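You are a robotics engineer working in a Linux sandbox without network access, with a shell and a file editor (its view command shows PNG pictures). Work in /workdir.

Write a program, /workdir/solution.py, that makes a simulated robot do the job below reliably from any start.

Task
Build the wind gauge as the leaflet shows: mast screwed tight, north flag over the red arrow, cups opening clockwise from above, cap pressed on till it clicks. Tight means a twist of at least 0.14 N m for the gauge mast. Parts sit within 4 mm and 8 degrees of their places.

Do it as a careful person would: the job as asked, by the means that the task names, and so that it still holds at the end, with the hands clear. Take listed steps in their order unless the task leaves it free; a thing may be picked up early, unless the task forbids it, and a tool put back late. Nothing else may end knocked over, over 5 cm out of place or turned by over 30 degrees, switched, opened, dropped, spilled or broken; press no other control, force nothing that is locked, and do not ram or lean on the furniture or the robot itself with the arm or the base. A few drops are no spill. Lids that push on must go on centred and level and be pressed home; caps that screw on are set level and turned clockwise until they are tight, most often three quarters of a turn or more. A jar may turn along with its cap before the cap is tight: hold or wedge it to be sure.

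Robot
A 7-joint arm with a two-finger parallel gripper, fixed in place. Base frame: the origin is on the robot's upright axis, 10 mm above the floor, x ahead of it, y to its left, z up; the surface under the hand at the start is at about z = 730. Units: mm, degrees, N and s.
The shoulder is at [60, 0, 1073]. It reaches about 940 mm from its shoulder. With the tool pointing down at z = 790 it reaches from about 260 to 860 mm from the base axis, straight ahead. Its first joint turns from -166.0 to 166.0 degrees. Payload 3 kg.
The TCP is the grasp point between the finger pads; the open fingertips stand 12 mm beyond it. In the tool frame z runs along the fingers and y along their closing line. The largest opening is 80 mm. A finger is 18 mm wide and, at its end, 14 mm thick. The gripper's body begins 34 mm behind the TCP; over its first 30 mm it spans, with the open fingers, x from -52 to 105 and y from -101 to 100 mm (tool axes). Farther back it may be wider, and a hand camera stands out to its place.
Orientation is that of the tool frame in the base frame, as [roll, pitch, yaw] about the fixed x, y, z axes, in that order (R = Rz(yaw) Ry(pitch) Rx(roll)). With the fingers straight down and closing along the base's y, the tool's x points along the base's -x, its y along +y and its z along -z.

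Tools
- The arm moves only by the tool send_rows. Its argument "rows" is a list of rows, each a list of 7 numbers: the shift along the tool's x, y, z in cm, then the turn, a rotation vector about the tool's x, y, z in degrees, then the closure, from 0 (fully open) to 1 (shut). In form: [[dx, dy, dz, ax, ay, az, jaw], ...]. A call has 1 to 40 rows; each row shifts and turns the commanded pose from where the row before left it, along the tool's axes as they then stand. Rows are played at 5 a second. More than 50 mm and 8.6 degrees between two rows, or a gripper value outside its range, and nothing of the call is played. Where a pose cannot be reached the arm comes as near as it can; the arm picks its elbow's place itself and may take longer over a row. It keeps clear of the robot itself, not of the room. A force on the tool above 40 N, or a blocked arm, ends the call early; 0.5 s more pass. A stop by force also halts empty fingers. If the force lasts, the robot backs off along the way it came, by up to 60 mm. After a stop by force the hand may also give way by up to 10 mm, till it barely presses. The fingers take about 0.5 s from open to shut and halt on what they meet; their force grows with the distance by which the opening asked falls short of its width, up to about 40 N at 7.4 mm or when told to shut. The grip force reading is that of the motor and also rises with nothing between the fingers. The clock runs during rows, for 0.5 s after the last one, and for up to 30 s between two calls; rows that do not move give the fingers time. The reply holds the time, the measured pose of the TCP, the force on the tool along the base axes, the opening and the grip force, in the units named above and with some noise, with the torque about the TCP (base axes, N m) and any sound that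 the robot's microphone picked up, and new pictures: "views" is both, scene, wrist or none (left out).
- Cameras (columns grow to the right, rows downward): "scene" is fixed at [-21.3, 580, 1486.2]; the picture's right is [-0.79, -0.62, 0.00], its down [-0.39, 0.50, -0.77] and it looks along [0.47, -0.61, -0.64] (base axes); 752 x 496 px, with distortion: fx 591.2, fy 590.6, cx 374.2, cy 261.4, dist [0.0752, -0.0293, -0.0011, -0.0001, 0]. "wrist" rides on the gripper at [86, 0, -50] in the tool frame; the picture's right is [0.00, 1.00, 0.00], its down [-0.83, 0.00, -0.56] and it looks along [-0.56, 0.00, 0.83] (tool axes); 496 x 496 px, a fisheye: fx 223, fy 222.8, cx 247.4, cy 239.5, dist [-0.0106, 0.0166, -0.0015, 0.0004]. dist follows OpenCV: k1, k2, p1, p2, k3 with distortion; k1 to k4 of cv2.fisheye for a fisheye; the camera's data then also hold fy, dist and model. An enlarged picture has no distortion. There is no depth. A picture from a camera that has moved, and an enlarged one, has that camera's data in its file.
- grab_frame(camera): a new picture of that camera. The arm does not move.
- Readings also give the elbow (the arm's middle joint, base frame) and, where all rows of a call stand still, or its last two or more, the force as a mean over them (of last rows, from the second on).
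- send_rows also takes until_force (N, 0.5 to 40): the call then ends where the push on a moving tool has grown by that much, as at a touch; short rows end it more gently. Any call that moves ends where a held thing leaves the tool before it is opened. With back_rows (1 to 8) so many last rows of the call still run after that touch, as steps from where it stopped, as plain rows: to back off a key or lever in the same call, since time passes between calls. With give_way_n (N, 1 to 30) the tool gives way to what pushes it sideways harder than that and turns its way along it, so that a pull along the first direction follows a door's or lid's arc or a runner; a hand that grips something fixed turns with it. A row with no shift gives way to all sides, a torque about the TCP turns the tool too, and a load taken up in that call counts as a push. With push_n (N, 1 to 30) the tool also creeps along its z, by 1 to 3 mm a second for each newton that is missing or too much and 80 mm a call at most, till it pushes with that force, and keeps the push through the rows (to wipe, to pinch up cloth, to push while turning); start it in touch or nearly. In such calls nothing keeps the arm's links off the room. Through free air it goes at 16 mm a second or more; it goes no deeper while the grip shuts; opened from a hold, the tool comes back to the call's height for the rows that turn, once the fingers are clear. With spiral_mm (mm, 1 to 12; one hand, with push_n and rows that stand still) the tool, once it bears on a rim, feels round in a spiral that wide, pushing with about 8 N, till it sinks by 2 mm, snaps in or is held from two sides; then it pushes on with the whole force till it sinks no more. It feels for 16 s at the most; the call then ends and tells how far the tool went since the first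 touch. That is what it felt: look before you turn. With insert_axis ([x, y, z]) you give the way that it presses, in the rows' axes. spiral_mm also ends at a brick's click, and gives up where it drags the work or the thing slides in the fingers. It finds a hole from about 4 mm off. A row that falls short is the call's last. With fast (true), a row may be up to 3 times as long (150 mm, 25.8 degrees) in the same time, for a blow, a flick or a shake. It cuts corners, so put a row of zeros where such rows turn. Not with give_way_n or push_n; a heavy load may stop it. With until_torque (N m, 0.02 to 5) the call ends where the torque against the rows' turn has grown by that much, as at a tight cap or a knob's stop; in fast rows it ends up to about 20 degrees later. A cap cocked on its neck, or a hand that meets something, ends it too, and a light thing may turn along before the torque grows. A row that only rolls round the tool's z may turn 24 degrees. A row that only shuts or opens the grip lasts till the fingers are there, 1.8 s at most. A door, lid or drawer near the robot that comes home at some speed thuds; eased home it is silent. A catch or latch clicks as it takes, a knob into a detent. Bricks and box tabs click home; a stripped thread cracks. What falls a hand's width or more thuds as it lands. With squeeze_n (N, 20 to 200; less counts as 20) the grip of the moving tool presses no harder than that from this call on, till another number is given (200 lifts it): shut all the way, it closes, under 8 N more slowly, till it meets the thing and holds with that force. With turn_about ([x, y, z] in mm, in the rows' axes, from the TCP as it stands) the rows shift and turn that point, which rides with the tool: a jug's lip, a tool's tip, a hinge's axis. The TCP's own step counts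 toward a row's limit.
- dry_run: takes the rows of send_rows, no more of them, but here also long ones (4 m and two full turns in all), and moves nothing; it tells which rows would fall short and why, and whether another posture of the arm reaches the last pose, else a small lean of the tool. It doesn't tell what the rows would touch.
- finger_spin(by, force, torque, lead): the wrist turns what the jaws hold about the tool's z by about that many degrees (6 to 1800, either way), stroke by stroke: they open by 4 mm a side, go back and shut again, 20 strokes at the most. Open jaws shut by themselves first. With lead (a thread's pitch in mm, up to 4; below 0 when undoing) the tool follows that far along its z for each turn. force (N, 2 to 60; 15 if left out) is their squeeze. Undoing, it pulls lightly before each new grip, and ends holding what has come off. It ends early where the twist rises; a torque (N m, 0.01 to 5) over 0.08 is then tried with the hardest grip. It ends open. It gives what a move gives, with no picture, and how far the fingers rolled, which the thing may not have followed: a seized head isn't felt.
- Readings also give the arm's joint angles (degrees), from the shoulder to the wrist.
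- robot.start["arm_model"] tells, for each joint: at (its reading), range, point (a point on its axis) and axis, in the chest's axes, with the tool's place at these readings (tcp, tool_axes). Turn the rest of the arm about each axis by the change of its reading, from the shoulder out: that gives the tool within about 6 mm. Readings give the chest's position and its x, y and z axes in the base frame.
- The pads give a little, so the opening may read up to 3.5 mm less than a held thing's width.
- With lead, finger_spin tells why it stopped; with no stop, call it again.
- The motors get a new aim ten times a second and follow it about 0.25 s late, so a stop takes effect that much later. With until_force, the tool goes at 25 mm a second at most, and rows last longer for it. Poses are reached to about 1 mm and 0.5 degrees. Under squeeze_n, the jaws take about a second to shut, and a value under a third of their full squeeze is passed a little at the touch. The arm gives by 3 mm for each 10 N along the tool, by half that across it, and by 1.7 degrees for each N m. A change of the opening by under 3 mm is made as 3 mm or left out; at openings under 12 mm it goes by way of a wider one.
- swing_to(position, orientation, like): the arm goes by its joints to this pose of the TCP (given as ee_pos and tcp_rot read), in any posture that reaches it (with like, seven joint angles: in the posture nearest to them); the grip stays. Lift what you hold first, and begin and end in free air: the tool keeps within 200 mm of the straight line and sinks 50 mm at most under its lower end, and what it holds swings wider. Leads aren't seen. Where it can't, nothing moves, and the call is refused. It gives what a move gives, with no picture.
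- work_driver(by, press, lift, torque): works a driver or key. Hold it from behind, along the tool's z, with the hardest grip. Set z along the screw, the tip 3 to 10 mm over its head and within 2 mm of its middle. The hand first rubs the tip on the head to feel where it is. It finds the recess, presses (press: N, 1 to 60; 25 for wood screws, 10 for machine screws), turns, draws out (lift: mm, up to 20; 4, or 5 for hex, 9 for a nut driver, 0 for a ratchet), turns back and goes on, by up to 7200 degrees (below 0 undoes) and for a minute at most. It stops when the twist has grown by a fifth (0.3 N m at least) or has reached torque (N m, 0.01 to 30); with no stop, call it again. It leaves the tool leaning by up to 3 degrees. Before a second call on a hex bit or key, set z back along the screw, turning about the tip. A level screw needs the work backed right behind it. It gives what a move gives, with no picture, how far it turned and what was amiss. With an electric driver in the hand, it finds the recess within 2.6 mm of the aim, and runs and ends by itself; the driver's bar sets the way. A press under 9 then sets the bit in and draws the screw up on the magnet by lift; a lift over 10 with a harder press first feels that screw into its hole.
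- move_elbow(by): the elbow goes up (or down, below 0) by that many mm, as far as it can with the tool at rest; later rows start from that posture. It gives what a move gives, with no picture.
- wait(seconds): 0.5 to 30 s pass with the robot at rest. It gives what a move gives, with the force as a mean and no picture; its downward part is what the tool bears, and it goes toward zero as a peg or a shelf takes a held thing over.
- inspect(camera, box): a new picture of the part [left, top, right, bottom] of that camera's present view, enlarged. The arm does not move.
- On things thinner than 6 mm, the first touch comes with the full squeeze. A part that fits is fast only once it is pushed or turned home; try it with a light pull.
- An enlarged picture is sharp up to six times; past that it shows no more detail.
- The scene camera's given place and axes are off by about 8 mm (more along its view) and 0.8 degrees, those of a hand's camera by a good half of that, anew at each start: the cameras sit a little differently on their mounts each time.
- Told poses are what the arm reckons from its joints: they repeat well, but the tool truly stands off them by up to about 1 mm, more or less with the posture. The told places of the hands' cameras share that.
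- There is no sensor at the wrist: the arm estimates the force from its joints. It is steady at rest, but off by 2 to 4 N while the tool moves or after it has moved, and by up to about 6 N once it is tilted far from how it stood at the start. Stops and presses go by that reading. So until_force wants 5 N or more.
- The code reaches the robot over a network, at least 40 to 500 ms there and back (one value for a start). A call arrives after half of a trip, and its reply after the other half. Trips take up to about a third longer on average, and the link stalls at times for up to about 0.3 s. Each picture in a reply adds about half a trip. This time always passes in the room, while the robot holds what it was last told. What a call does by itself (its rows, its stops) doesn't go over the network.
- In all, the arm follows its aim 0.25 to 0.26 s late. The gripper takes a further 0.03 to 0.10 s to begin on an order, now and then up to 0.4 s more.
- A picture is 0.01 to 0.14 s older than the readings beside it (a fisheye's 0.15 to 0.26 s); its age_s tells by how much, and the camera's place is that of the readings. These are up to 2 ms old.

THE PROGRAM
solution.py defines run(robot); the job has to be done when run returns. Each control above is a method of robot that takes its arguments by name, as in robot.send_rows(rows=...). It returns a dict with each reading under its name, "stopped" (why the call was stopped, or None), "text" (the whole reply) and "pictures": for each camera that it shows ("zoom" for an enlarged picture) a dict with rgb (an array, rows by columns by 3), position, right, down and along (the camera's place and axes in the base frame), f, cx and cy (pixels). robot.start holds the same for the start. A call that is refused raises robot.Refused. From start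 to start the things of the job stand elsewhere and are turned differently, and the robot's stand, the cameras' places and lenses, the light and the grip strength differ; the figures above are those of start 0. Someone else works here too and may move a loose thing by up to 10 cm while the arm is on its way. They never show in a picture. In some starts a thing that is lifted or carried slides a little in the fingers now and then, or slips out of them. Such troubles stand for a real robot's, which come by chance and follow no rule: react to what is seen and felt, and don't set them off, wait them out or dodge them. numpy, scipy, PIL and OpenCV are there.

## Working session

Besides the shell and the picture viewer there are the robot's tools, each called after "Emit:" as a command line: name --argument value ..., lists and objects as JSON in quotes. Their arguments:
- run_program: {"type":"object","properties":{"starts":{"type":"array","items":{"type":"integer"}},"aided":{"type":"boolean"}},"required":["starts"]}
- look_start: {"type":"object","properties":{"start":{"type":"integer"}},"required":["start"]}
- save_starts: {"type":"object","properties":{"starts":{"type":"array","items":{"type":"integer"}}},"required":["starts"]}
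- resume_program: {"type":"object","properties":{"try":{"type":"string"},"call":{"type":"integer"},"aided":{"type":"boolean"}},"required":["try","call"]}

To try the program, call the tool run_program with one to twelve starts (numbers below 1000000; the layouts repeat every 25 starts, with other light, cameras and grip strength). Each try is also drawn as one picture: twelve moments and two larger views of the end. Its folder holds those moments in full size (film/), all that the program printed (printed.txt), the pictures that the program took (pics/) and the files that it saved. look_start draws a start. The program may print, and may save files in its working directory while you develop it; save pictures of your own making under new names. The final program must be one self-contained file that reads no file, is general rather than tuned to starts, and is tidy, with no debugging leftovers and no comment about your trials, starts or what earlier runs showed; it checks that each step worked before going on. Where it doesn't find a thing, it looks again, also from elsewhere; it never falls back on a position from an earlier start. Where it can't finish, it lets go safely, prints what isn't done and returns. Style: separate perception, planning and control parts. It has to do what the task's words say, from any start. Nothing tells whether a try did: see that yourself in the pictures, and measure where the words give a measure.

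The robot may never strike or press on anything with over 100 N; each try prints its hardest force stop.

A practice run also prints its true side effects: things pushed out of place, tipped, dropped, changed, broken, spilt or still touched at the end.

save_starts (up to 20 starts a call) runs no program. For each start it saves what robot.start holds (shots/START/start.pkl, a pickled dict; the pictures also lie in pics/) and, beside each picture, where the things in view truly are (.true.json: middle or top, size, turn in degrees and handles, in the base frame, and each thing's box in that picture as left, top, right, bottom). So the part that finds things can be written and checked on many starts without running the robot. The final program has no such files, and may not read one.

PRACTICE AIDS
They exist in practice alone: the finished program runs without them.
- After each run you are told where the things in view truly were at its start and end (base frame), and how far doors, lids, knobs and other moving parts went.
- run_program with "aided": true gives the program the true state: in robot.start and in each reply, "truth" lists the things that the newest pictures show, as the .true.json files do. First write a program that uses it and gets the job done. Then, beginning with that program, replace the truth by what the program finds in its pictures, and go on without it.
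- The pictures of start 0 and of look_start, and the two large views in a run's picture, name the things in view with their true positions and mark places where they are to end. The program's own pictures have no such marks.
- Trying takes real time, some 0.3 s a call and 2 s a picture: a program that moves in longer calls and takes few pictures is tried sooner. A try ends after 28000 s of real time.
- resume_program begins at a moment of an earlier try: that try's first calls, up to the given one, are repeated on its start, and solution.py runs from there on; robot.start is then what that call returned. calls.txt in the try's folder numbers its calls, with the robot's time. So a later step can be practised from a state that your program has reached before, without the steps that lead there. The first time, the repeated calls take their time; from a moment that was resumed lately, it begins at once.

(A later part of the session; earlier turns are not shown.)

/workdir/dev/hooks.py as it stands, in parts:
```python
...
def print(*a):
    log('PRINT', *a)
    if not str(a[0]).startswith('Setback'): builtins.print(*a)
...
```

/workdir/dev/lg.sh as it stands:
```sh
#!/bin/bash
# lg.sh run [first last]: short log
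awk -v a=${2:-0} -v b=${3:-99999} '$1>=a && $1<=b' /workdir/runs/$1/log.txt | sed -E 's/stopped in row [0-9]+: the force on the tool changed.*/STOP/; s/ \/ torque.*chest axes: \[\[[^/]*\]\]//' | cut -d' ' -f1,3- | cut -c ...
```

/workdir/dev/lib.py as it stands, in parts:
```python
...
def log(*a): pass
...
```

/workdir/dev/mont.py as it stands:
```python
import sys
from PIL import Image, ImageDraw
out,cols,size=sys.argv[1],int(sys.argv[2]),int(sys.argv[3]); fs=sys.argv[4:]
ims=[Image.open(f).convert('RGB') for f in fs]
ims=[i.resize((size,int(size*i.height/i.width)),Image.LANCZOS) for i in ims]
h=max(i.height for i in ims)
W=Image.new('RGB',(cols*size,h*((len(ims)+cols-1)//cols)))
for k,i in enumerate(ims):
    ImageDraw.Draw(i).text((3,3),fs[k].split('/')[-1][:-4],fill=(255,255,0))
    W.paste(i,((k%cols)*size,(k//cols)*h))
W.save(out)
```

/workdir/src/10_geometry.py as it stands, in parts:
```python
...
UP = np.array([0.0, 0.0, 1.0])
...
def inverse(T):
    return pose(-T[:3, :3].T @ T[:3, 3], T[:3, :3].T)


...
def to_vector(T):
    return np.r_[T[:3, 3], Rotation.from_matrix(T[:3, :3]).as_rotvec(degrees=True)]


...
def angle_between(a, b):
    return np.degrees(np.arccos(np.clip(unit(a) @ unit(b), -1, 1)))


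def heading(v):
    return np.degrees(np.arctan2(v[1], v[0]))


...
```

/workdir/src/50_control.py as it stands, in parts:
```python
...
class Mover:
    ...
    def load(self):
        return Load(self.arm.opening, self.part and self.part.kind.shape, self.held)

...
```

```bash
cd /workdir && ls runs/030_start123/ov | grep -E '^(242|246|248|256|270|272|294|301|296)_' | tr '\n' ' '; cd runs/030_start123/ov; python3 /workdir/dev/mont.py /workdir/pics/a.png 3 520 242_0.jpg 242_1.jpg 246_0.jpg 246_1.jpg 256_0.jpg 256_1.jpg; cat /workdir/src/36_locate.py | sed -n '86,160p'
```

```text
242_0.jpg 242_1.jpg 246_0.jpg 246_1.jpg 248_0.jpg 248_1.jpg 256_0.jpg 256_1.jpg 270_0.jpg 270_1.jpg 272_0.jpg 272_1.jpg 294_0.jpg 294_1.jpg 296_0.jpg 296_1.jpg 301_0.jpg 301_1.jpg                   functools.partial(search, kind, views, spots, reach, 1 if len(spots) > 1 else 2), best_polished):
        fits = ranked_with(stage())
        if fits and fits[0][0] > enough:
            break
    if not fits:
        return 0.0, None
    fits = ranked_with([refine(kind.shape, T, views) for T in lookalikes(kind, fits[0][1], views, 180)])
    return levelled(kind, fits[0][1], views)


def locate_standing(kind, T, views):
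    """The best (support, pose) for a thing that stands flat on the tray, near this pose."""
    template = Template(kind.shape)
    turned = [T @ turn("z", yaw) for yaw in (-6, -3, 0, 3, 6)]
    starts = [T] + [P for view in views for _, P in template.slid(turned, [view], 17)]
    poses = [fit_pose(kind.shape, P, views, (2.5, 1.5, 1.0, 0.7), (5, 5, 0.5, 0.01, 0.01, 3)) for P in starts]
    return max(((support(kind.shape, P, views), P) for P in poses), key=lambda fit: fit[0])


def locate_seated(kind, T, views, rises):
    """The best (support, pose) for a part that should sit at this pose. It may stand higher by a rise, or be turned."""
    freedom = (0.7, 0.7, 0.7, 2, 2, 10) if kind in SPINNERS else (1, 1, 1, 1, 1, 1.5)

    def fitted(start):
        P = fit_pose(kind.shape, start, views, (3, 2, 1.2, 0.7), freedom, pose(start[:3, 3]))
        return support(kind.shape, P, views), P

    if kind is CUP:
        free = right_side_up(refine(kind.shape, T, views), views)
        if free[1][:3, 1] @ T[:3, 1] < 0:
            return free
    expected = fitted(T)
    if expected[0] > 0.7:
        return expected
    template = Template(kind.shape)
    starts = [T @ shift(z=rise) for rise in rises] + [P for view in views for _, P in template.slid([T], [view], 6)]
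    if kind in SPINNERS:
        starts += [T @ turn("z", wrap(yaw, kind.period)) for yaw in range(0, kind.period, 4)]
    other = max(map(fitted, starts), key=lambda fit: fit[0], default=expected)
    return other if other[0] > max(1.1 * expected[0] + 0.05, LIKELY + 0.1) else expected


def locate_carrier(kind, T, views):
    """The best (support, pose) for a measured part into which another is being set.

    One that spins on the mast may have turned since, or be tipped by that other part for the time being.
    """
    freedom = (0.5, 0.5, 0.2, 1, 1, 3) if kind in SPINNERS else (0.6, 0.6, 0.2, 0.01, 0.01, 0.3)

    def fitted(yaw, tilt=(0, 0)):
        tipping = from_vector((0, 0, 0, *tilt, 0))
        P = fit_pose(kind.shape, T @ turn("z", yaw) @ tipping, views, (2.5, 1.5, 0.8, 0.5), freedom, pose(T[:3, 3]))
        return support(kind.shape, P, views), P @ inverse(tipping)

    expected = fitted(0)
    if expected[0] > SURE or kind not in SPINNERS:
        return expected
    fits = [fitted(wrap(yaw, kind.period)) for yaw in range(0, kind.period, 3)]
    fits += [fitted(yaw, tilt) for yaw in range(-9, 10, 3) for tilt in itertools.product((-3, 0, 3), repeat=2)]
    other = max(fits, key=lambda fit: fit[0])
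    return other if other[0] > expected[0] + 0.08 else expected


def locate_below(kind, T, view):
    """The best (support, pose) for a part that lies within a few mm of this pose."""
    starts = [shift(x, y) @ T for x, y in itertools.product((0, -1.6, 1.6), repeat=2)]
    poses = [fit_pose(kind.shape, P, [view], (2, 1.2, 0.7), (1.5, 1.5, 0.3, 0.5, 0.5, 2)) for P in starts]
    return max(((support(kind.shape, P, [view]), P) for P in poses), key=lambda fit: fit[0] - 0.02 * gap(fit[1], T)[0])


def locate_leaflet(view, base):
    """The pose of the leaflet, which stands behind the tray, or None."""
    template = Template(LEAFLET.shape)
    guesses = []
    for y in range(150, 300, 15):
```

View /workdir/pics/a.png

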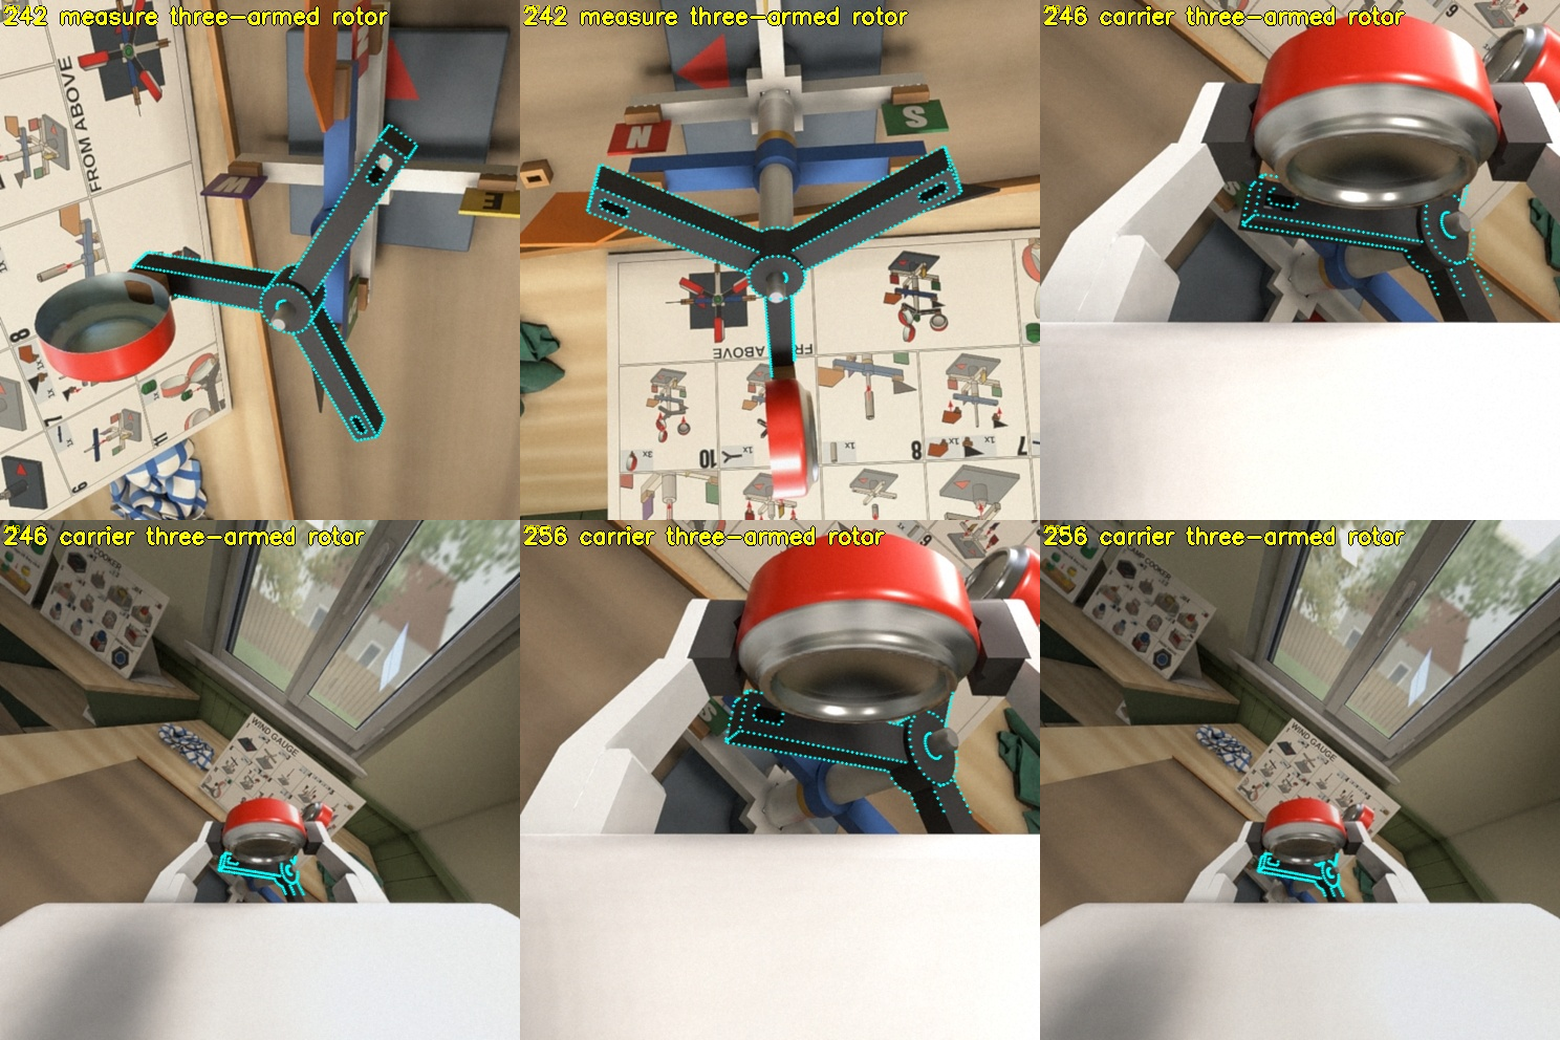

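```bash
cd /workdir && cat dev/lib.py dev/hooks.py | head -120; cd runs/030_start123/ov; python3 /workdir/dev/mont.py /workdir/pics/a.png 4 400 241_0.jpg 241_1.jpg 243_0.jpg 244_0.jpg 271_0.jpg 271_1.jpg 275_0.jpg 276_0.jpg 294_0.jpg 294_1.jpg 301_0.jpg 301_1.jpg
```

```text
import os;os.environ["OPENBLAS_NUM_THREADS"]="1"
import sys,glob,pickle,time,json,os
for f in sorted(glob.glob('/workdir/src/*.py')): exec(compile(open(f).read(),f,'exec'))
np.set_printoptions(suppress=True,precision=2,linewidth=160)
def data(s):
    return pickle.load(open(sorted(glob.glob(f'/workdir/runs/*_start{s}/data.pkl'))[-1],'rb'))
SETS=[0,2,3,7,8,11,13,14,17,20,23,24]
def things(s):
    seen={}
    for c in ['scene','wrist']:
        for t in json.load(open(f'/workdir/shots/{s%25}/pics/000_{c}.true.json'))['things']:
            seen[(t['name'],tuple(t['centre']))]=t
    return [seen[k] for k in sorted(seen)]
def draw(view,items,scale=1,text=None):
    im=cv2.resize(view.rgb,None,fx=scale,fy=scale,interpolation=cv2.INTER_CUBIC).copy()
    for shape,T in items:
        i=visible_edges(shape,T,view)
        for p in (view.project(apply(T,shape.edge[i]))+.5)*scale-.5: cv2.circle(im,tuple((p*8).round().astype(int).tolist()),5,(0,255,255),-1,cv2.LINE_AA,3)
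    if text: cv2.putText(im,text,(3,22),0,.75,(0,0,0),4);cv2.putText(im,text,(3,22),0,.75,(255,255,0),2)
    return im
def mont(ims,cols,S,out='/workdir/pics/a.png'):
    H=int(S*max(i.shape[0]/max(i.shape[:2]) for i in ims))+1
    W=np.zeros((H*((len(ims)+cols-1)//cols),S*cols,3),'u1')
    for i,im in enumerate(ims):
        f=S/max(im.shape[:2]);im=cv2.resize(im,None,fx=f,fy=f,interpolation=cv2.INTER_AREA)[:H,:S]
        W[i//cols*H:i//cols*H+im.shape[0],i%cols*S:i%cols*S+im.shape[1]]=im
    cv2.imwrite(out,W[...,::-1])
def calibrated(s):
    d=data(s);f=f'/tmp/cal{s}.pkl'
    if not os.path.exists(f):
        vs=[View(d[k],camera_pose(d[k])) for k in d if k.startswith('cal')]
        E,B=calibrate(vs,d['B']@from_vector([3,-2,2,0,0,1]),[]);pickle.dump((E,B),open(f,'wb'))
        print(s,to_vector(E),to_vector(inverse(d['B'])@B),np.array([edge_support(BASE.shape,B,[v]) for v in vs]))
    E,B=pickle.load(open(f,'rb'))
    return d,{k:View(z,camera_pose(z)@E) for k,z in d.items() if isinstance(z,dict) and 'rgb' in z},B
cv2.setNumThreads(1)
def kind_of(n): return [k for k in KINDS if k.name==n][0]
def err(kind,T,T0):
    M=shift(*kind.shape.middle) if kind.period==360 else shift(z=kind.shape.middle[2])
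    return min((gap(T@S@M,T0@M) for S in kind.twins(2)),key=lambda g:g[1])
def scene_view(c):
    u,v=np.meshgrid(np.arange(752.),np.arange(496.));f=c['f']
    px=lens_pixels(c,np.c_[(u.ravel()-c['cx']),(v.ravel()-c['cy']),u.ravel()*0+f]).reshape(496,752,2)
    return View(dict(c,rgb=sample(c['rgb'],px)),camera_pose(c))
def start(s): return pickle.load(open(f'/workdir/shots/{s%25}/start.pkl','rb'))
def true_base(s):
    m=[t for t in things(s) if t['name']=='gauge mast'][0]
    return shift(*m['centre'][:2],m['foot_top_z'][0])@turn('z',m['yaw'])@shift(-100,150)
def world_of(s):
    truth=pickle.load(open('/workdir/dev/truth.pkl','rb'))
    d,V,B=calibrated(s);K=Kinematics(d['start']);W=World(B);left=list(truth[s]);W.leaflet=B@shift(0,200,-9)
    for p in W.parts:
        i=[e[0] for e in left].index(p.kind.name);p.pose=left.pop(i)[1]
        if p.kind.period==180 and p.pose[2,1]<-.5: p.pose=p.pose@turn('z',180)
    R=Router(K,W);return W,K,R,Planner(R)
def _shape(i):
    if isinstance(i,tuple): return hand_outline(i[1])
    if isinstance(i,int): return FITTINGS[i][0]
    return [k for k in KINDS+[BASE,LEAFLET,HOLDER] if k.name==i][0].shape
def shot(run,n,blockers=True):
    """views and items of overlay n of a run"""
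    d=pickle.load(open(f'/workdir/runs/{run}/ov/{n:03d}.pkl','rb'));views=[]
    for v in d['views']:
        T=v['told'];pic=dict(rgb=cv2.imread(_pics(run)[v["call"]])[...,::-1].copy(),f=v['f'],cx=v['centre'][0],cy=v['centre'][1],position=T[:3,3],right=T[:3,0],down=T[:3,1],along=T[:3,2])
        w=View(pic,v['camera']);w.blockers=[(_shape(i),P) for i,P in v['blockers'][:None if blockers else 1]];views.append(w)
    return views,[(_shape(i),P) for i,P in d['items']]
def world_at(run,n):
    w=pickle.load(open([f for f in sorted(glob.glob(f'/workdir/runs/{run}/ov/w*.pkl')) if int(f[-8:-4])<=max(n,60)][-1],'rb'))
    K=Kinematics.__new__(Kinematics);K.__dict__.update(w['kin']);W=World(w['tray']);W.base.pose=w['base'];W.leaflet=w['leaflet']
    for p,(T,m) in zip(W.parts,w['parts']): p.pose,p.mounted=T,m
    R=Router(K,W);P=Planner(R);P.shunned=w['shunned'];return W,K,R,P
@functools.lru_cache(None)
def _pics(run):
    calls=[int(l.split()[0]) for l in open(f'/workdir/runs/{run}/io.txt') if l.split()[1]=='inspect']
    files=sorted(glob.glob(f'/workdir/runs/{run}/pics/*_zoom.png'),key=lambda f:int(os.path.basename(f).split('_')[0]))
    return dict(zip(calls[::-1],files[::-1]))
def log(*a): pass
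def recal(run):
    f=f'/tmp/recal_{run}.pkl'
    if not os.path.exists(f):
        views,_=shot(run,1)
        for v in views: v.camera=v.told
        pickle.dump(calibrate(views,true_base(int(run.split('start')[1])),[]),open(f,'wb'))
    return pickle.load(open(f,'rb'))
for _c in (Seat,Part,Kind,Hold,Grip,Goal,Transfer): _c.__repr__=lambda s:'<%s>'%type(s).__name__


import os, pickle, time, builtins
np.set_printoptions(suppress=True, precision=2, linewidth=200)
_T0 = time.time(); _N = [0, 0]
def _fmt(a):
    if isinstance(a, np.ndarray) and a.shape == (4, 4): a = to_vector(a).round()
    if isinstance(a, np.ndarray): return '[' + ' '.join('%g' % round(float(x), 1) for x in a.ravel()) + ']'
    return '%.2f' % a if isinstance(a, float) else str(a)
def log(*a):
    open('log.txt', 'a').write('%d %d ' % (_N[1], time.time() - _T0) + ' '.join(map(_fmt, a)).replace('\n', ' / ') + '\n')
def print(*a):
    log('PRINT', *a)
    if not str(a[0]).startswith('Setback'): builtins.print(*a)
def _draw(view, items, text):
    im = view.rgb.copy()
    for shape, T in items:
        i = visible_edges(shape, T, view)
        for p in view.project(apply(T, shape.edge[i])): cv2.circle(im, tuple((p * 8).round().astype(int).tolist()), 6, (0, 255, 255), -1, cv2.LINE_AA, 3)
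    cv2.putText(im, text, (3, 22), 0, .7, (0, 0, 0), 4); cv2.putText(im, text, (3, 22), 0, .7, (255, 255, 0), 2)
    return im
def _shape_id(shape):
    for k in KINDS + [BASE, LEAFLET, HOLDER]:
        if k.shape is shape: return k.name
    for j, (s, _) in enumerate(FITTINGS):
        if s is shape: return j
    return ('hand', round(shape.solids[0].corners[:, 1].min() * 2))
def _save(name, views, items, extra):
    os.makedirs('ov', exist_ok=True); _N[0] += 1
    log('#%d' % _N[0], name, *extra)
    views = [v for v in views if v]
    for j, v in enumerate(views):
        cv2.imwrite('ov/%03d_%d.jpg' % (_N[0], j), _draw(v, items, '%d %s' % (_N[0], name))[..., ::-1])
    pickle.dump(dict(name=name, items=[(_shape_id(s), T) for s, T in items], views=[dict(call=_CALL[id(v.rgb)], f=v.f, centre=v.centre, told=v.told, camera=v.camera, blockers=[(_shape_id(s), T) for s, T in v.blockers]) for v in views]), open('ov/%03d.pkl' % _N[0], 'wb'))
def show(name, views, shape, T, *extra):
```

View /workdir/pics/a.png

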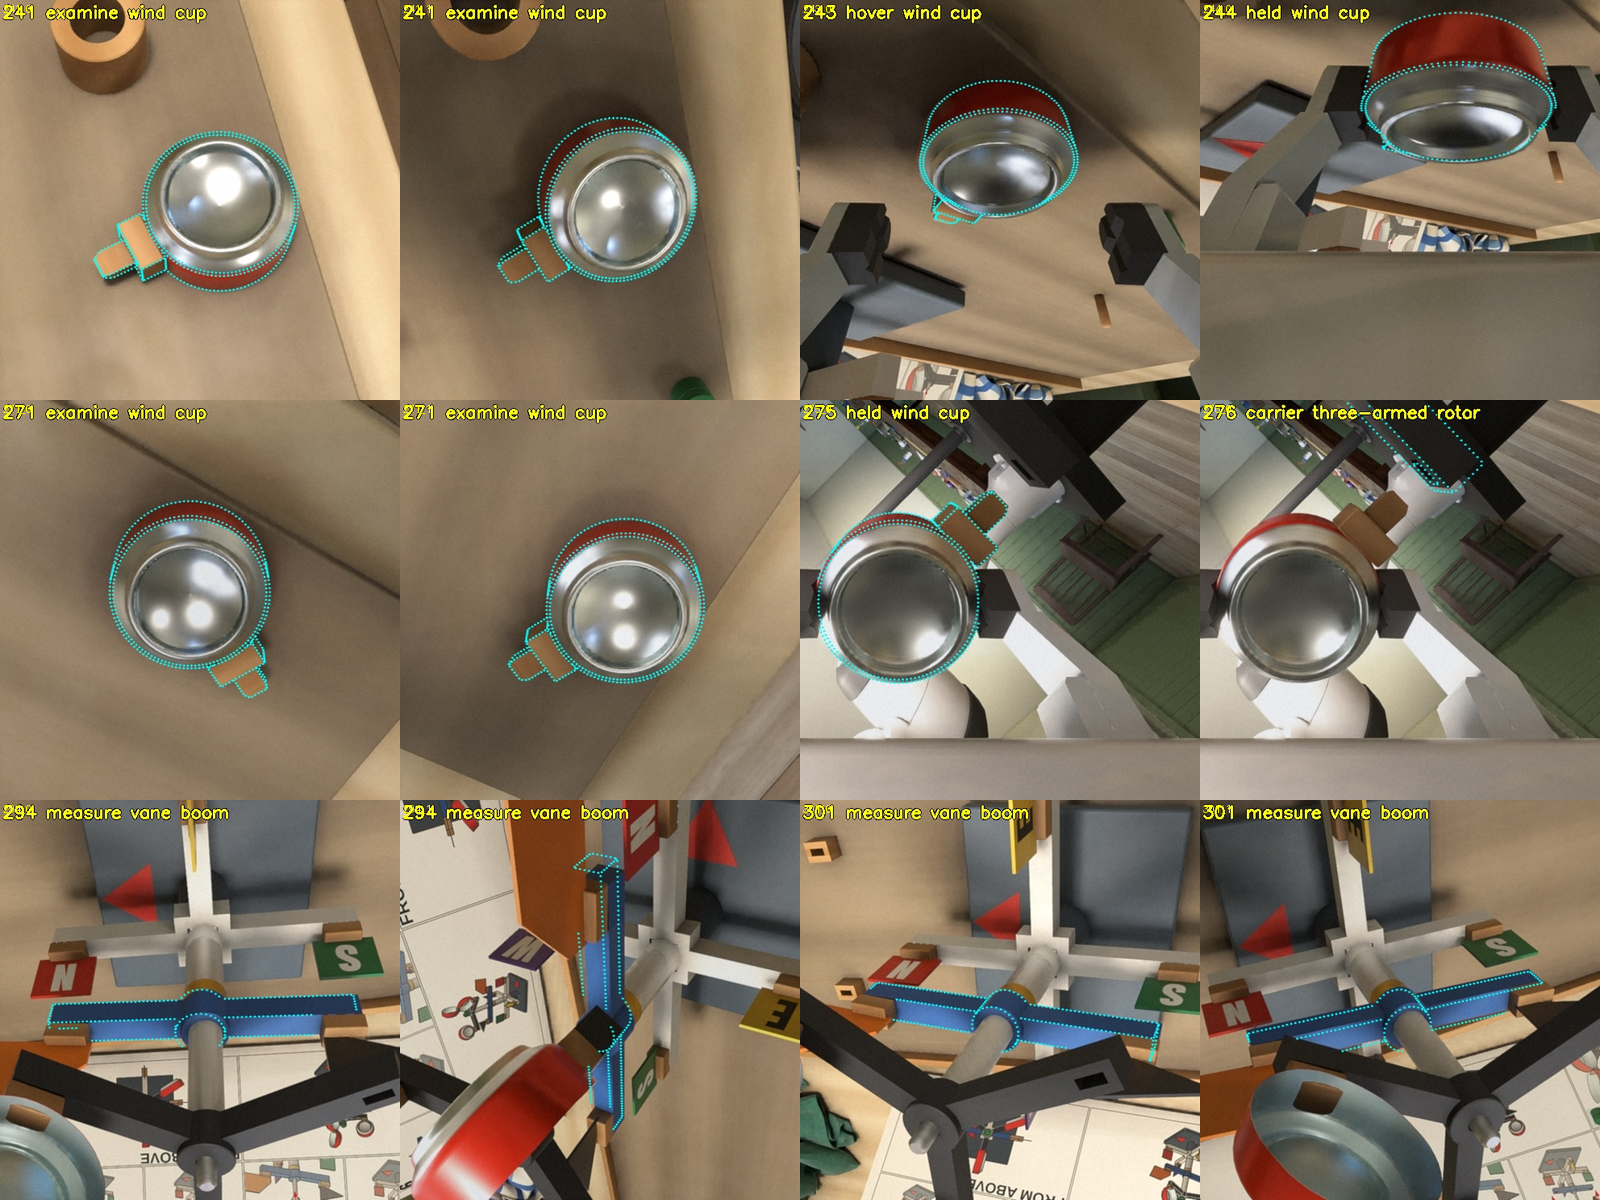

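```bash
cd /workdir && cat > /tmp/t.py <<'EOF'
exec(open('dev/lib.py').read())
import re
run='030_start123'
for l in open(f'runs/{run}/log.txt'):
    m=re.match(r'(\d+) \d+ #(\d+) (measure|carrier) (base|compass cross|gauge mast|vane boom|three-armed rotor) (\S+)',l)
    if m and (m[3]=='measure'):
        d=pickle.load(open(f'runs/{run}/ov/{int(m[2]):03d}.pkl','rb'));T=d['items'][0][1]
        print(m[1],m[2],m[4][-5:],m[5],T[:3,3].round(1),round(heading(T[:3,0]),1),round(angle_between(T[:3,2],UP),1),end=' | ')
EOF
python3 /tmp/t.py; echo; cat dev/io.sh; dev/io.sh 030_start123 1458 1469 | cut -c1-200;  dev/io.sh 030_start123 1556 1568 | cut -c1-200
```

```text
138 14 base 0.69 [561.7 358.1 739.2] -45.4 0.0 | 168 19 base 0.58 [562.5 357.8 739.1] -45.6 0.0 | 174 20 cross 0.89 [561.8 359.3 791. ] -44.9 0.1 | 186 22 base 0.60 [562.2 358.3 739. ] -45.6 0.0 | 217 27 base 0.60 [562.3 358.1 739. ] -45.6 0.0 | 223 28  mast 0.75 [562.4 359.2 808.3] -45.6 0.3 | 244 29 base 0.60 [562.5 357.8 739. ] -45.5 0.0 | 278 30 base 0.55 [566.5 364.4 738.8] -51.2 0.0 | 284 31  mast 0.75 [567.2 365.7 803.3] -51.2 0.2 | 321 36 cross 0.87 [566.8 366.5 791. ] -51.2 0.3 | 370 47 cross 0.48 [566.3 366.4 790.9] -51.4 0.3 | 442 60 cross 0.89 [566.8 366.4 791. ] -51.3 0.3 | 522 81 cross 0.49 [566.3 366.2 790.8] -51.5 0.3 | 540 84 cross 0.62 [567.6 365.5 787.3] -51.5 0.1 | 578 89 cross 0.73 [567.6 366.  789.5] -49.2 0.7 | 652 100 cross 0.88 [566.4 366.5 791.2] -49.0 0.4 | 714 115 cross 0.63 [568.5 366.4 787. ] -49.2 0.4 | 726 117 cross 0.79 [565.7 365.7 789.1] -49.2 0.2 | 757 122 cross 0.87 [566.5 366.5 791. ] -49.3 0.2 | 770 124 base 0.70 [564.3 366.5 738.9] -50.9 0.0 | 777 125 cross 0.89 [566.3 366.8 791.3] -49.2 0.3 | 795 128 cross 0.91 [565.8 365.8 789.3] -49.2 0.0 | 827 133 cross 0.88 [566.2 366.6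 791. ] -49.3 0.1 | 869 139 cross 0.79 [566.1 366.6 791.8] -49.2 0.2 | 900 144 cross 0.46 [565.5 368.1 790.6] -48.8 0.3 | 924 148 cross 0.50 [565.7 366.6 790.8] -48.8 0.3 | 953 153 cross 0.65 [567.  365.7 787.4] -48.8 0.2 | 984 158 cross 0.65 [566.7 363.8 788.1] -49.0 0.1 | 1028 167 cross 0.68 [566.8 364.  787.6] -49.9 0.2 | 1046 170  mast 0.59 [565.9 367.  803.9] -50.9 0.5 | 1081 175  mast 0.69 [565.  365.3 804.7] -50.9 0.2 | 1099 178  mast 0.72 [566.1 366.  803.9] -50.9 0.3 | 1165 193  mast 0.71 [566.  365.4 804.1] -50.9 0.2 | 1171 194  boom 0.91 [565.8 365.6 862. ] -50.9 0.3 | 1183 196  boom 0.87 [566.  366.1 863.1] -50.7 0.5 | 1219 203  boom 0.52 [565.8 366.3 863.2] -50.7 0.5 | 1237 206  boom 0.86 [565.9 365.5 863.3] -51.0 0.9 | 1271 213  boom 0.80 [566.5 365.7 860.8] -50.1 0.8 | 1289 216  mast 0.69 [566.2 365.4 804.2] -50.9 0.3 | 1322 221  mast 0.67 [566.6 365.6 804.5] -50.9 0.3 | 1340 224  mast 0.65 [566.3 365.6 803.3] -50.9 0.3 | 1373 229  mast 0.65 [566.6 365.5 803.6] -50.9 0.1 | 1379 230 rotor 0.86 [566.3 365.3 936.5] 39.1 0.5 | 1391 232 rotor 0.88 [566.  365.3 936.5] 39.0 0.4 | 1427 239 rotor 0.72 [566.  365.7 936.6] 39.1 3.6 | 1446 242 rotor 0.82 [566.3 365.7 937.8] 38.7 3.5 | 1579 272 rotor 0.84 [566.9 365.7 937.8] 36.2 1.7 | 1637 285 rotor 0.78 [566.5 366.1 937.8] 37.9 3.4 | 1650 287 base 0.67 [567.1 367.2 738.9] -50.5 0.0 | 1656 288 cross 0.74 [565.3 367.7 789.9] -49.5 0.6 | 1697 294  boom 0.41 [569.6 366.3 860.1] -50.8 1.7 | 1721 298 rotor 0.81 [565.9 366.2 938. ] 37.7 3.3 | 1739 301  boom 0.69 [569.2 366.5 859.9] -51.5 1.1 | 
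#!/bin/bash
# io.sh run first last
sed -n "$2,$3p" /workdir/runs/$1/io.txt | sed -E 's# / chest position: \[[^]]*\]##; s# / chest axes: \[\[[^/]*\]\]##; s# / elbow: \[[^]]*\]##; s# / joints allow[^/]*##; s# / torque: \[[^]]*\]##; s#joint angles#q#; s#; the commanded pose.*##'
1458 send_rows {'rows': (5, '[-4.3 -0.1 -47.8 0 0 0]')} -> t: 2341.7 / ee_pos: [447.5, 223.2, 831.1] / tcp_rot: [-179.9, 4.6, -92.3] / force: [-0.5, 0.6, 0.0] / opening: 57.1 / gripper_force: 33.7 / q
1459 swing_to {'position': '[501.7 389.8 1081.8]', 'orientation': '[105.6 -59.9 142.6]', 'like': '[19.6 -3.7 15.8 138 134.9 45.8 2.4]'} -> t: 2346.9 / ee_pos: [501.6, 390.2, 1082.1] / tcp_rot: [105.5,
1460 swing_to {'position': '[501.7 389.8 1031.8]', 'orientation': '[105.6 -59.9 142.6]', 'like': '[19.1 2.3 15.6 138.9 137.9 50.2 -4.5]'} -> t: 2347.8 / ee_pos: [502.0, 389.6, 1031.3] / tcp_rot: [105.
1461 send_rows {'rows': (4, '[-13.3 -7.8 2.2 -0.1 -0.1 0.3]'), 'until_force': 9} -> t: 2349.2 / ee_pos: [501.5, 390.3, 1016.3] / tcp_rot: [105.9, -60.1, 142.0] / force: [0.6, -0.3, 2.5] / opening: 57.
1462 wait {'seconds': 0.5} -> t: 2350.2 / ee_pos: [501.4, 390.4, 1016.4] / tcp_rot: [105.9, -60.1, 142.1] / force: [0.6, -0.2, 2.5] / mean force: [0.58, -0.27, 2.52] / opening: 57.1 / gripper_force: 3
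1463 inspect {'camera': 'wrist', 'box': '[131 264 323 448]'} -> 1.52 times; it has an f, cx and cy of its own
1464 inspect {'camera': 'wrist', 'box': '[173 283 388 487]'} -> 0.52 times; it has an f, cx and cy of its own
1465 send_rows {'rows': (2, '[-4 -1.6 1.2 -0.5 1.6 -0.7]'), 'until_force': 9} -> t: 2362.1 / ee_pos: [502.4, 390.1, 1012.1] / tcp_rot: [102.8, -59.9, 145.2] / force: [0.1, -1.8, 2.6] / opening: 57.1 /
1466 send_rows {'rows': (2, '[-2.4 -1.9 0.9 0 0 0]'), 'until_force': 9} -> t: 2363.0 / ee_pos: [502.1, 391.1, 1009.7] / tcp_rot: [102.8, -59.9, 145.3] / force: [0.6, -0.6, 3.3] / opening: 57.1 / gripp
1467 send_rows {'rows': (2, '[-3.3 -1.7 -0 0 0 0]'), 'until_force': 9} -> t: 2364.0 / ee_pos: [501.9, 390.6, 1005.2] / tcp_rot: [102.8, -59.9, 145.3] / force: [-0.1, -1.6, 4.2] / opening: 57.1 / gripp
1468 send_rows {'rows': (16, '[-12.8 -7.3 1 0 0 0]'), 'until_force': 7} -> t: 2367.6 / ee_pos: [501.9, 391.4, 995.9] / tcp_rot: [102.3, -59.8, 145.7] / force: [-0.4, -2.0, 6.2] / opening: 57.1 / gripp
1469 send_rows {'rows': (4, '[14.8 8.4 -1.8 0 0 0]'), 'until_force': 15} -> t: 2369.0 / ee_pos: [501.6, 390.2, 1012.3] / tcp_rot: [102.5, -59.8, 145.6] / force: [0.0, -2.5, 2.7] / opening: 57.1 / grip
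1556 send_rows {'rows': (2, '[-2.2 -1.5 0.2 0 0 0]'), 'until_force': 9} -> t: 2510.8 / ee_pos: [499.7, 391.2, 1006.3] / tcp_rot: [98.9, -60.9, 146.8] / force: [-0.5, -1.9, 2.7] / opening: 57.1 / gripp
1557 send_rows {'rows': (17, '[-13.8 -8.2 1.1 0 0 0]'), 'until_force': 7} -> t: 2514.6 / ee_pos: [499.4, 392.8, 995.4] / tcp_rot: [98.8, -60.8, 146.9] / force: [0.2, -1.3, 4.7] / opening: 57.1 / gripp
1558 send_rows {'rows': (4, '[15.2 8.4 -1.3 0 0 0]'), 'until_force': 15} -> t: 2516.0 / ee_pos: [499.5, 392.2, 1012.0] / tcp_rot: [99.0, -60.8, 146.8] / force: [0.2, -0.2, 2.0] / opening: 57.1 / gripp
1559 send_rows {'rows': (1, '[0 0 0 0 0 0]'), 'squeeze_n': 200.0} -> t: 2516.7 / ee_pos: [499.5, 392.2, 1011.9] / tcp_rot: [98.9, -60.8, 146.8] / force: [0.0, -0.5, 2.2] / mean force: [-0.03, -0.38, 2
1560 send_rows {'rows': (2, '[14 7.7 -1.2 0 0 0]')} -> t: 2518.1 / ee_pos: [499.6, 392.2, 1028.0] / tcp_rot: [98.9, -60.8, 146.9] / force: [1.2, -0.6, 3.7] / opening: 57.1 / gripper_force: 32.9 / q: [
1561 swing_to {'position': '[304 433.7 934.2]', 'orientation': '[139.3 -7.4 -157.7]', 'like': '[44.1 2.5 9.1 141.6 68.4 40.5 -22.7]'} -> t: 2520.7 / ee_pos: [304.1, 433.8, 934.1] / tcp_rot: [139.3, -7
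1562 swing_to {'position': '[201.2 471.7 828.6]', 'orientation': '[179.8 4.3 -59.7]', 'like': '[70.4 16.5 2.8 140.4 7.1 20.5 -53.8]'} -> t: 2523.0 / ee_pos: [201.2, 471.8, 829.0] / tcp_rot: [-179.9, 4
1563 send_rows {'rows': (12, '[4.2 0 56.2 -0.3 -0.1 0]'), 'until_force': 9} -> t: 2526.0 / ee_pos: [201.2, 470.7, 772.3] / tcp_rot: [179.6, 4.4, -59.9] / force: [-0.1, 0.1, 0.4] / opening: 55.9 / grip
1564 send_rows {'rows': (9, '[0.7 -0.5 20.7 0 0 0]'), 'until_force': 6} -> t: 2528.6 / ee_pos: [201.4, 472.5, 753.4] / tcp_rot: [179.6, 4.5, -59.9] / force: [-1.2, -1.4, 0.0] / opening: 55.9 / gripper
1565 send_rows {'rows': (1, '[0 0 0 0 0 0]'), 'squeeze_n': 200.0} -> t: 2529.6 / ee_pos: [201.2, 471.7, 753.3] / tcp_rot: [179.6, 4.5, -59.9] / force: [-2.0, -0.8, 1.2] / mean force: [-1.55, -0.88, 0.
1566 send_rows {'rows': (6, '[-2 0 -24.9 0 0 0]'), 'until_force': 12} -> t: 2531.3 / ee_pos: [201.1, 472.0, 778.7] / tcp_rot: [179.6, 4.5, -59.9] / force: [-0.7, 0.4, -0.9] / opening: 66.0 / gripper_f
1567 send_rows {'rows': (5, '[-4.4 0.4 -55.8 0 0 0]')} -> t: 2532.9 / ee_pos: [201.3, 472.2, 834.5] / tcp_rot: [179.6, 4.5, -59.9] / force: [-1.2, -1.8, -0.2] / opening: 66.0 / gripper_force: 0.1 / q:
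1568 swing_to {'position': '[190.1 449.8 974.6]', 'orientation': '[-180 5 -106.4]', 'like': '[73.9 -7.6 -0 144.5 -0 38.1 0.3]'} -> t: 2535.1 / ee_pos: [190.0, 449.6, 974.3] / tcp_rot: [-179.9, 5.2, -1
```

```bash
cd /workdir && cat dev/probes.py; python3 dev/probes.py 'cup' $(ls runs | grep -E '^0(28|30)_') 2>&1 | cut -c1-150 | awk '{print}' | head -90
```

```text
import re,glob,sys,numpy as np
from scipy.spatial.transform import Rotation
for d in [d for r in sys.argv[2:] for d in sorted(glob.glob(f'/workdir/runs/{r}_start*'))]:
    io=open(d+'/io.txt').read().split('\n');g=lambda c,k:np.array(re.search(k+r': \[(.*?)\]',io[c-1]).group(1).split(','),float)
    cur=[];name=''
    def flush(final):
        if len(cur)>=2 and re.search(sys.argv[1],name):
            R=Rotation.from_euler('xyz',g(cur[0][0],'tcp_rot'),degrees=True).as_matrix();y=R[:2,1]/np.linalg.norm(R[:2,1]);x=np.array([-y[1],y[0]])
            ref=g(final or cur[0][0],'ee_pos')
            print(d[-11:],name,cur[0][0],'OK' if final else 'FAIL',' '.join('(%.1f %.1f|%.1f)'%((g(c,'ee_pos')-ref)[:2]@x,(g(c,'ee_pos')-ref)[:2]@y,s) for c,s in cur))
        cur.clear()
    for l in open(d+'/log.txt'):
        w=l.split();c=int(w[0])
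        if w[2]=='PLAN': flush(None);name=w[4]
        if w[2]=='enter': cur.append((c,-float(w[5].strip(']'))))
        if w[2]=='home': flush(c)
```

```bash
cd /workdir && cat > /tmp/t.py <<'EOF'
exec(open('dev/lib.py').read())
import re
for run in sorted(r for r in os.listdir('runs') if re.match('0(27|28|30)_',r)):
    last=None;stroke=False;fs=[]
    for l in open(f'runs/{run}/log.txt'):
        if ' stroke ' in l: stroke=True;fs.append(l.split('stroke')[1].split()[1]+'/'+l.split(':')[-1].split()[0])
        m=re.match(r'(\d+) \d+ #(\d+) measure base (\S+)',l)
        if m:
            T=pickle.load(open(f'runs/{run}/ov/{int(m[2]):03d}.pkl','rb'))['items'][0][1]
            if stroke: print(run[-8:],to_vector(inverse(last)@T)[[0,1,5]].round(1),fs[0],end=' | ');stroke=False;fs=[]
            last=T
EOF
python3 /tmp/t.py; dev/lg.sh 030_start123 224 280
```

```text
_start51 [-0.2 -0.1 -0. ] 19.40/23.9 | _start52 [-0.  -0.1 -0.2] 19.30/30.2 | _start53 [ 0.3  1.9 -0.3] 18.90/30.7 | _start57 [ 0.2  1.4 -0.2] 19.10/22.1 | _start61 [-0.7  0.7  0.1] 19.30/26.0 | _start62 [ 0.7  2.4 -0.6] 19.40/28.5 | _start65 [ 0.2  1.2 -0.3] 19.20/24.7 | _start66 [-0.9  0.8 -0.2] 19.20/31.4 | _start68 [-0.3  0.1  0.1] 19.10/29.2 | _start69 [-0.2 -0.5 -0.2] 19.10/27.0 | _start70 [ 0.6  1.7 -0.1] 19.40/24.7 | _start73 [0.7 1.5 0.3] 19.40/27.1 | _start72 [ 0.2  2.3 -0.7] 18.90/31.7 | _start75 [ 0.4 -0.7 -0. ] 19.50/26.0 | _start77 [-0.1  1.  -0.4] 19.20/30.6 | _start81 [ 0.6 -0.  -0.1] 19.40/26.6 | _start82 [ 0.3  0.5 -0.1] 19.10/24.6 | _start85 [0.9 0.1 0. ] 19.20/30.8 | _start87 [-0.1 -0.2  0. ] 19.40/30.4 | _start89 [-1.1  4.5 -2.5] 19.10/24.4 | _start92 [-0.   3.4 -0.6] 19.10/25.5 | _start94 [ 2.2 -1.  -0.1] 19.10/27.0 | _start96 [-1.4  0.7 -0.1] 19.30/29.6 | _start99 [-0.7  0.2 -0.1] 19.10/24.5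 | start100 [ 0.8  0.3 -0.1] 19.40/25.4 | start102 [ 0.2  0.7 -0.2] 19.20/23.0 | start103 [0.4 1.5 0.1] 19.10/27.9 | start107 [ 0.7 -0.1 -0.5] 19.10/21.4 | start113 [0.3 0.2 0. ] 19.20/28.3 | start114 [-0.2 -2.  -0.4] 19.00/27.3 | start117 [-0.  -1.6 -0.5] 19.10/29.3 | start119 [-2.   0.2 -0.8] 19.20/29.3 | start120 [ 0.2  2.6 -0.3] 19.50/25.6 | start122 [ 0.1  0.5 -0.1] 19.10/24.3 | start123 [-1.9  7.5 -5.8] 19.30/28.5 | start124 [ 1.8 -0.9  0.2] 19.30/28.2 | 229 spin : 540.0 / strokes: 5 [-1.7 0.6 0.3] 0.50
231 spin : 540.0 / strokes: 5 [-1.5 0.6 1] 0.67
233 spin : 349.0 / strokes: 5 / stopped: the twist at the wrist rose to the torque asked for [-1.5 -0.2 0.5] 0.82
235 spin : 2.0 / strokes: 2 / stopped: the twist at the wrist rose to the torque asked for [-1.7 -0.1 0.2] 0.32
244 #29 measure base 0.60 [0.3 -0.1 0 0 -0 0.1]
253 stroke True 19.30 [-4.6 -2.5 3.8] : 28.5 /  60.20
258 stroke True 19.30 [-11.1 -2.3 4.4] : 27.0 /  60.10
263 stroke True 19.20 [-6.2 -5.2 2.5] : 28.2 /  59.90
268 stroke True 19.20 [-5.3 -2.6 4.1] : 27.7 /  60.00
278 #30 measure base 0.55 [-1.9 7.5 -0.2 -0 -0 -5.8]
```

```bash
cd /workdir && python3 dev/probes.py 'cup' 028 030 2>&1 | cut -c1-260; echo; grep -c 'PLAN wind cup -> three' runs/0{28,30}_*/log.txt | awk -F: '{s+=$2} END {print s}';  python3 dev/probes.py 'flag|tail|pointer|bearing|boom|sleeve|rotor|cap|cross|mast' 030 2>&1 | awk '{n=gsub(/\(/,"("); if(n>=4) print}' | cut -c1-260
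```

```text
028_start72 cup 1057 FAIL (0.0 0.0|12.5) (3.1 0.5|13.7) (2.9 -0.4|13.0) (5.2 -0.6|13.0) (8.8 1.3|7.4)
028_start81 cup 1011 OK (-2.1 -0.7|13.7) (-4.9 -1.4|5.8) (-2.6 0.7|5.0) (-0.4 0.1|12.7)
028_start85 cup 1082 OK (2.5 1.7|5.7) (0.6 0.2|12.6)
028_start92 cup 1632 OK (1.9 1.2|0.2) (2.2 -0.4|0.3) (-0.4 0.0|12.0)
028_start94 cup 936 FAIL (0.0 0.0|5.5) (-2.1 2.9|5.6) (-3.0 2.8|5.4) (-0.5 2.9|5.5) (-2.4 4.4|5.3) (-6.5 0.3|6.2) (-5.6 4.1|5.3) (-3.2 1.0|6.0) (-6.8 2.4|5.9) (-5.6 3.8|5.7) (-2.3 2.5|5.9) (-5.8 5.0|5.4) (-3.6 5.8|5.3)
30_start102 cup 1097 OK (-0.5 0.2|3.6) (0.1 0.0|11.2)
30_start103 cup 1142 OK (-8.2 -1.3|8.4) (-5.9 0.2|6.1) (-3.2 -0.7|5.2) (-3.4 -0.2|5.3) (-0.6 -0.4|4.9) (-0.8 -2.7|3.9) (-0.5 -0.2|12.0)
30_start123 cup 1468 FAIL (0.0 0.0|7.1) (-4.2 -1.5|5.8) (-2.3 -2.6|5.4) (-2.8 -2.8|5.3) (-3.3 -4.0|5.8) (-3.3 -2.0|5.8) (-3.6 -0.9|5.4) (-5.1 -3.8|6.0) (-4.9 -1.6|5.6) (-0.1 -4.6|6.2) (-2.1 -4.8|6.8) (-1.9 -4.1|7.1) (0.5 -2.8|7.5)
30_start123 cup 1602 OK (3.5 -0.6|6.4) (3.0 0.1|5.5) (2.2 -0.7|5.5) (0.3 -0.3|12.2)

73
30_start120 pointer 887 OK (-1.3 3.4|1.3) (-1.7 2.4|1.4) (-0.3 0.4|4.1) (0.1 -0.7|12.8)
30_start123 flag 341 OK (0.9 1.5|1.3) (-0.1 2.6|1.5) (1.8 2.6|1.3) (-0.0 -0.3|13.0)
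30_start123 flag 463 OK (0.1 2.9|2.8) (0.1 1.8|2.9) (-1.0 3.7|2.6) (1.5 3.5|2.7) (-1.3 1.8|2.7) (1.6 1.3|2.7) (0.2 5.3|2.8) (-2.0 3.8|2.8) (-0.0 -0.3|12.2)
30_start123 flag 673 OK (-1.2 2.3|4.4) (-0.6 3.7|4.5) (-2.1 2.6|4.4) (1.0 2.5|4.4) (-1.9 4.6|4.4) (0.1 0.2|13.1)
30_start123 boom 1119 OK (0.1 -0.9|3.0) (1.2 -2.5|4.0) (1.8 -0.2|2.2) (0.1 -1.9|1.4) (1.1 -2.2|1.2) (-0.4 -0.1|7.3)
```

```bash
cd /workdir && cat src/34_calibrate.py; grep -h '#1 base' runs/030_*/log.txt | cut -d' ' -f4- | tr '\n' ';'; dev/lg.sh 030_start123 436 520 | head -24; cd runs/030_start123/ov; python3 /workdir/dev/mont.py /workdir/pics/a.png 3 520 001_0.jpg 001_1.jpg 001_2.jpg 001_3.jpg 063_0.jpg 064_0.jpg
```

```text
def base_alone(view, guess):
    """The best (edge support, pose) for the base in one view, whose camera may be well off its told place."""
    template, sight = Template(BASE.shape), unit(view.eye - guess[:3, 3])
    starts = [shift(*sight * nearer) @ guess @ turn("z", yaw) for nearer in range(-30, 31, 10) for yaw in (-3, 0, 3)]
    poses = [T for start in starts for _, T in template.slid([start], [view], 50)]
    poses = [fit_pose(BASE.shape, T, [view], (6, 4, 2.5, 1.5, 1), (12, 12, 12, 1, 1, 3)) for T in poses]
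    return max(((edge_support(BASE.shape, T, [view]), T) for T in poses), key=lambda fit: fit[0])


def pads_alone(view, tool, opening):
    """The best (edge support, place of the TCP in the camera's frame) for the finger pads in one view."""
    half = opening / 2
    pad = tapered((-5.6, span(17.7), (half - 0.1, half + 8.3)), (9.5, span(17.7), (half - 0.1, half + 9.6)))
    pads = Shape([pad, pad.moved(turn("z", 180))], spacing=1.5)
    poses = [fit_pose(pads, tool @ shift(*offset), [view], (2, 1.2, 0.7, 0.5), (2, 2, 2, 0.01, 0.01, 0.01), tool)
             for offset in itertools.product((-1.5, 0, 1.5), repeat=3)]
    return max(((edge_support(pads, T, [view]), view.local(T[:3, 3])) for T in poses), key=lambda fit: fit[0])


def calibrate(views, base, pad_views):
    """The error of the wrist camera's told mount and the base's pose; None if the views disagree.

    The views of the base fix the camera for far things, and each (view, tool, opening) of the pads for near ones.
    """
    scatter = np.array([0.5, 0.5, 1.5, 0.3, 0.3, 0.12])
    plate = shift(z=15)

    def unpack(x):
        return from_vector(x[:6]), base @ from_vector(np.r_[x[6:9], 0, 0, x[9]])

    def misses(x):
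        error, T = unpack(x)
        pairs = [(inverse(told @ error) @ T @ plate, seen) for told, seen in sightings]
        return np.array([np.r_[(A - B)[:3, 3], to_vector(A @ inverse(B))[3:]] for A, B in pairs]) / scatter

    def solve(pads=()):
        def residuals(x):
            near = [(apply(unpack(x)[0], seen) - told) / 0.35 for told, seen in pads]
            return np.r_[misses(x).ravel(), np.ravel(near), x[:3] / 6, x[3:6] / 0.4]

        return least_squares(residuals, np.zeros(10), loss="soft_l1").x

    def pad_sightings(error):
        for view, tool, opening in pad_views:
            view.camera = view.told @ error
            score, seen = pads_alone(view, tool, opening)
            log("pads", score, seen - view.local(tool[:3, 3]))  # dev
            if score > SURE:
                yield apply(inverse(view.told), tool[:3, 3]), seen

    fits = [base_alone(view, base) for view in views]
    sightings = [(view.told, inverse(view.camera) @ T @ plate) for view, (score, T) in zip(views, fits) if score > 0.45]
    while len(sightings) >= 3:
        x = solve()
        worst = np.abs(misses(x)).max(axis=1)
        log("calibrate", np.array([fit[0] * 100 for fit in fits]), worst)  # dev
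        if worst.max() < 6:
            return unpack(solve(list(pad_sightings(unpack(x)[0]))))
        del sightings[worst.argmax()]
    return None
base [-0.4 -0.6 3.2 0.1 -0.4 0.1];base [0.6 -1.1 -4.8 0.1 0.3 -0.3];base [0.9 -4.1 0.1 0.3 0.3 -0.3];base [2.6 -0.9 -15.1 -0.1 0.1 0.4];base [0.6 -2.1 -6.1 0 -0.1 -0.1];base [2.1 0.2 -0.3 -0.2 0.4 0.2];base [1.9 -1.5 -0 -0.1 0.3 -0.1];base [3.6 2.2 0.6 0.1 0.2 0.1];base [-2.3 -1.9 -10 0 -0.3 0.2];base [-2.7 -3.3 5.6 0 -0.2 -0.1];base [-2 0.1 4.1 0.1 -0.2 0.1];base [0.2 -5.6 -2.9 0.4 -0.1 -0.1];436 #59 examine north flag 0.78
436 PLAN north flag -> compass cross h0 c5.6 -20>+79 tcp[-0 10.4 17.2]
442 #60 measure compass cross 0.89 [0.3 0.4 0.1 0.1 -0 0]
448 #61 hover north flag 0.77 [-0.3 -0.1 0.1 -0 -0.2 0]
451 shut 31.00 32.00 [0.4 0.1 0.7 -0.1 -0.4 0]
454 #62 held north flag 0.84 [0 0 0.2 -0.2 0.3 0.3] 31.00
460 #63 held north flag 0.91 [-0.2 -0.1 -0.2 -0.1 0.2 0.2] 31.00
460 #64 carrier compass cross 0.07 [0.2 -0 -0 0 0 0.1]
462 align [0.1 0 2.9] 0.13 [1.7 -3.9 2.2]
463 enter [0.2 0.1 -2.8] [2.6 -2.5 5.4] STOP
466 #65 held north flag 0.90 [-0.1 0.1 -0 -0 0.1 0.2] 31.00
466 #66 carrier compass cross 0.05 [0.3 -0 -0 0 0 0.1]
468 align [-0.2 0.4 3.1] 0.29 [2.1 -4.6 2.8]
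469 enter [0 -0 -2.9] [1.8 -3.8 3.9] STOP
472 #67 held north flag 0.87 [0.1 -0.2 0.1 0.1 0 -0.1] 31.00
472 #68 carrier compass cross 0.10 [0.3 -0 -0 0 0 0.1]
474 align [0.5 -1 3.3] 0.24 [2.4 -2.6 0.9]
475 enter [-0.3 0.2 -2.6] [0.1 -2.8 1.8] STOP
478 #69 held north flag 0.87 [-0.2 0.1 -0.3 -0 0 0.1] 31.00
478 #70 carrier compass cross 0.07 [0 -0 -0 0 0 0]
480 align [-0.1 0.1 3.2] 0.35 [1.9 -2 2.1]
481 enter [0.2 -0.2 -2.7] [1.7 -3.8 3.4] STOP
484 #71 held north flag 0.91 [0.1 0 0.1 0 -0.1 0.1] 31.00
484 #72 carrier compass cross 0.12 [0.4 -0 -0 0 0 0.1]
```

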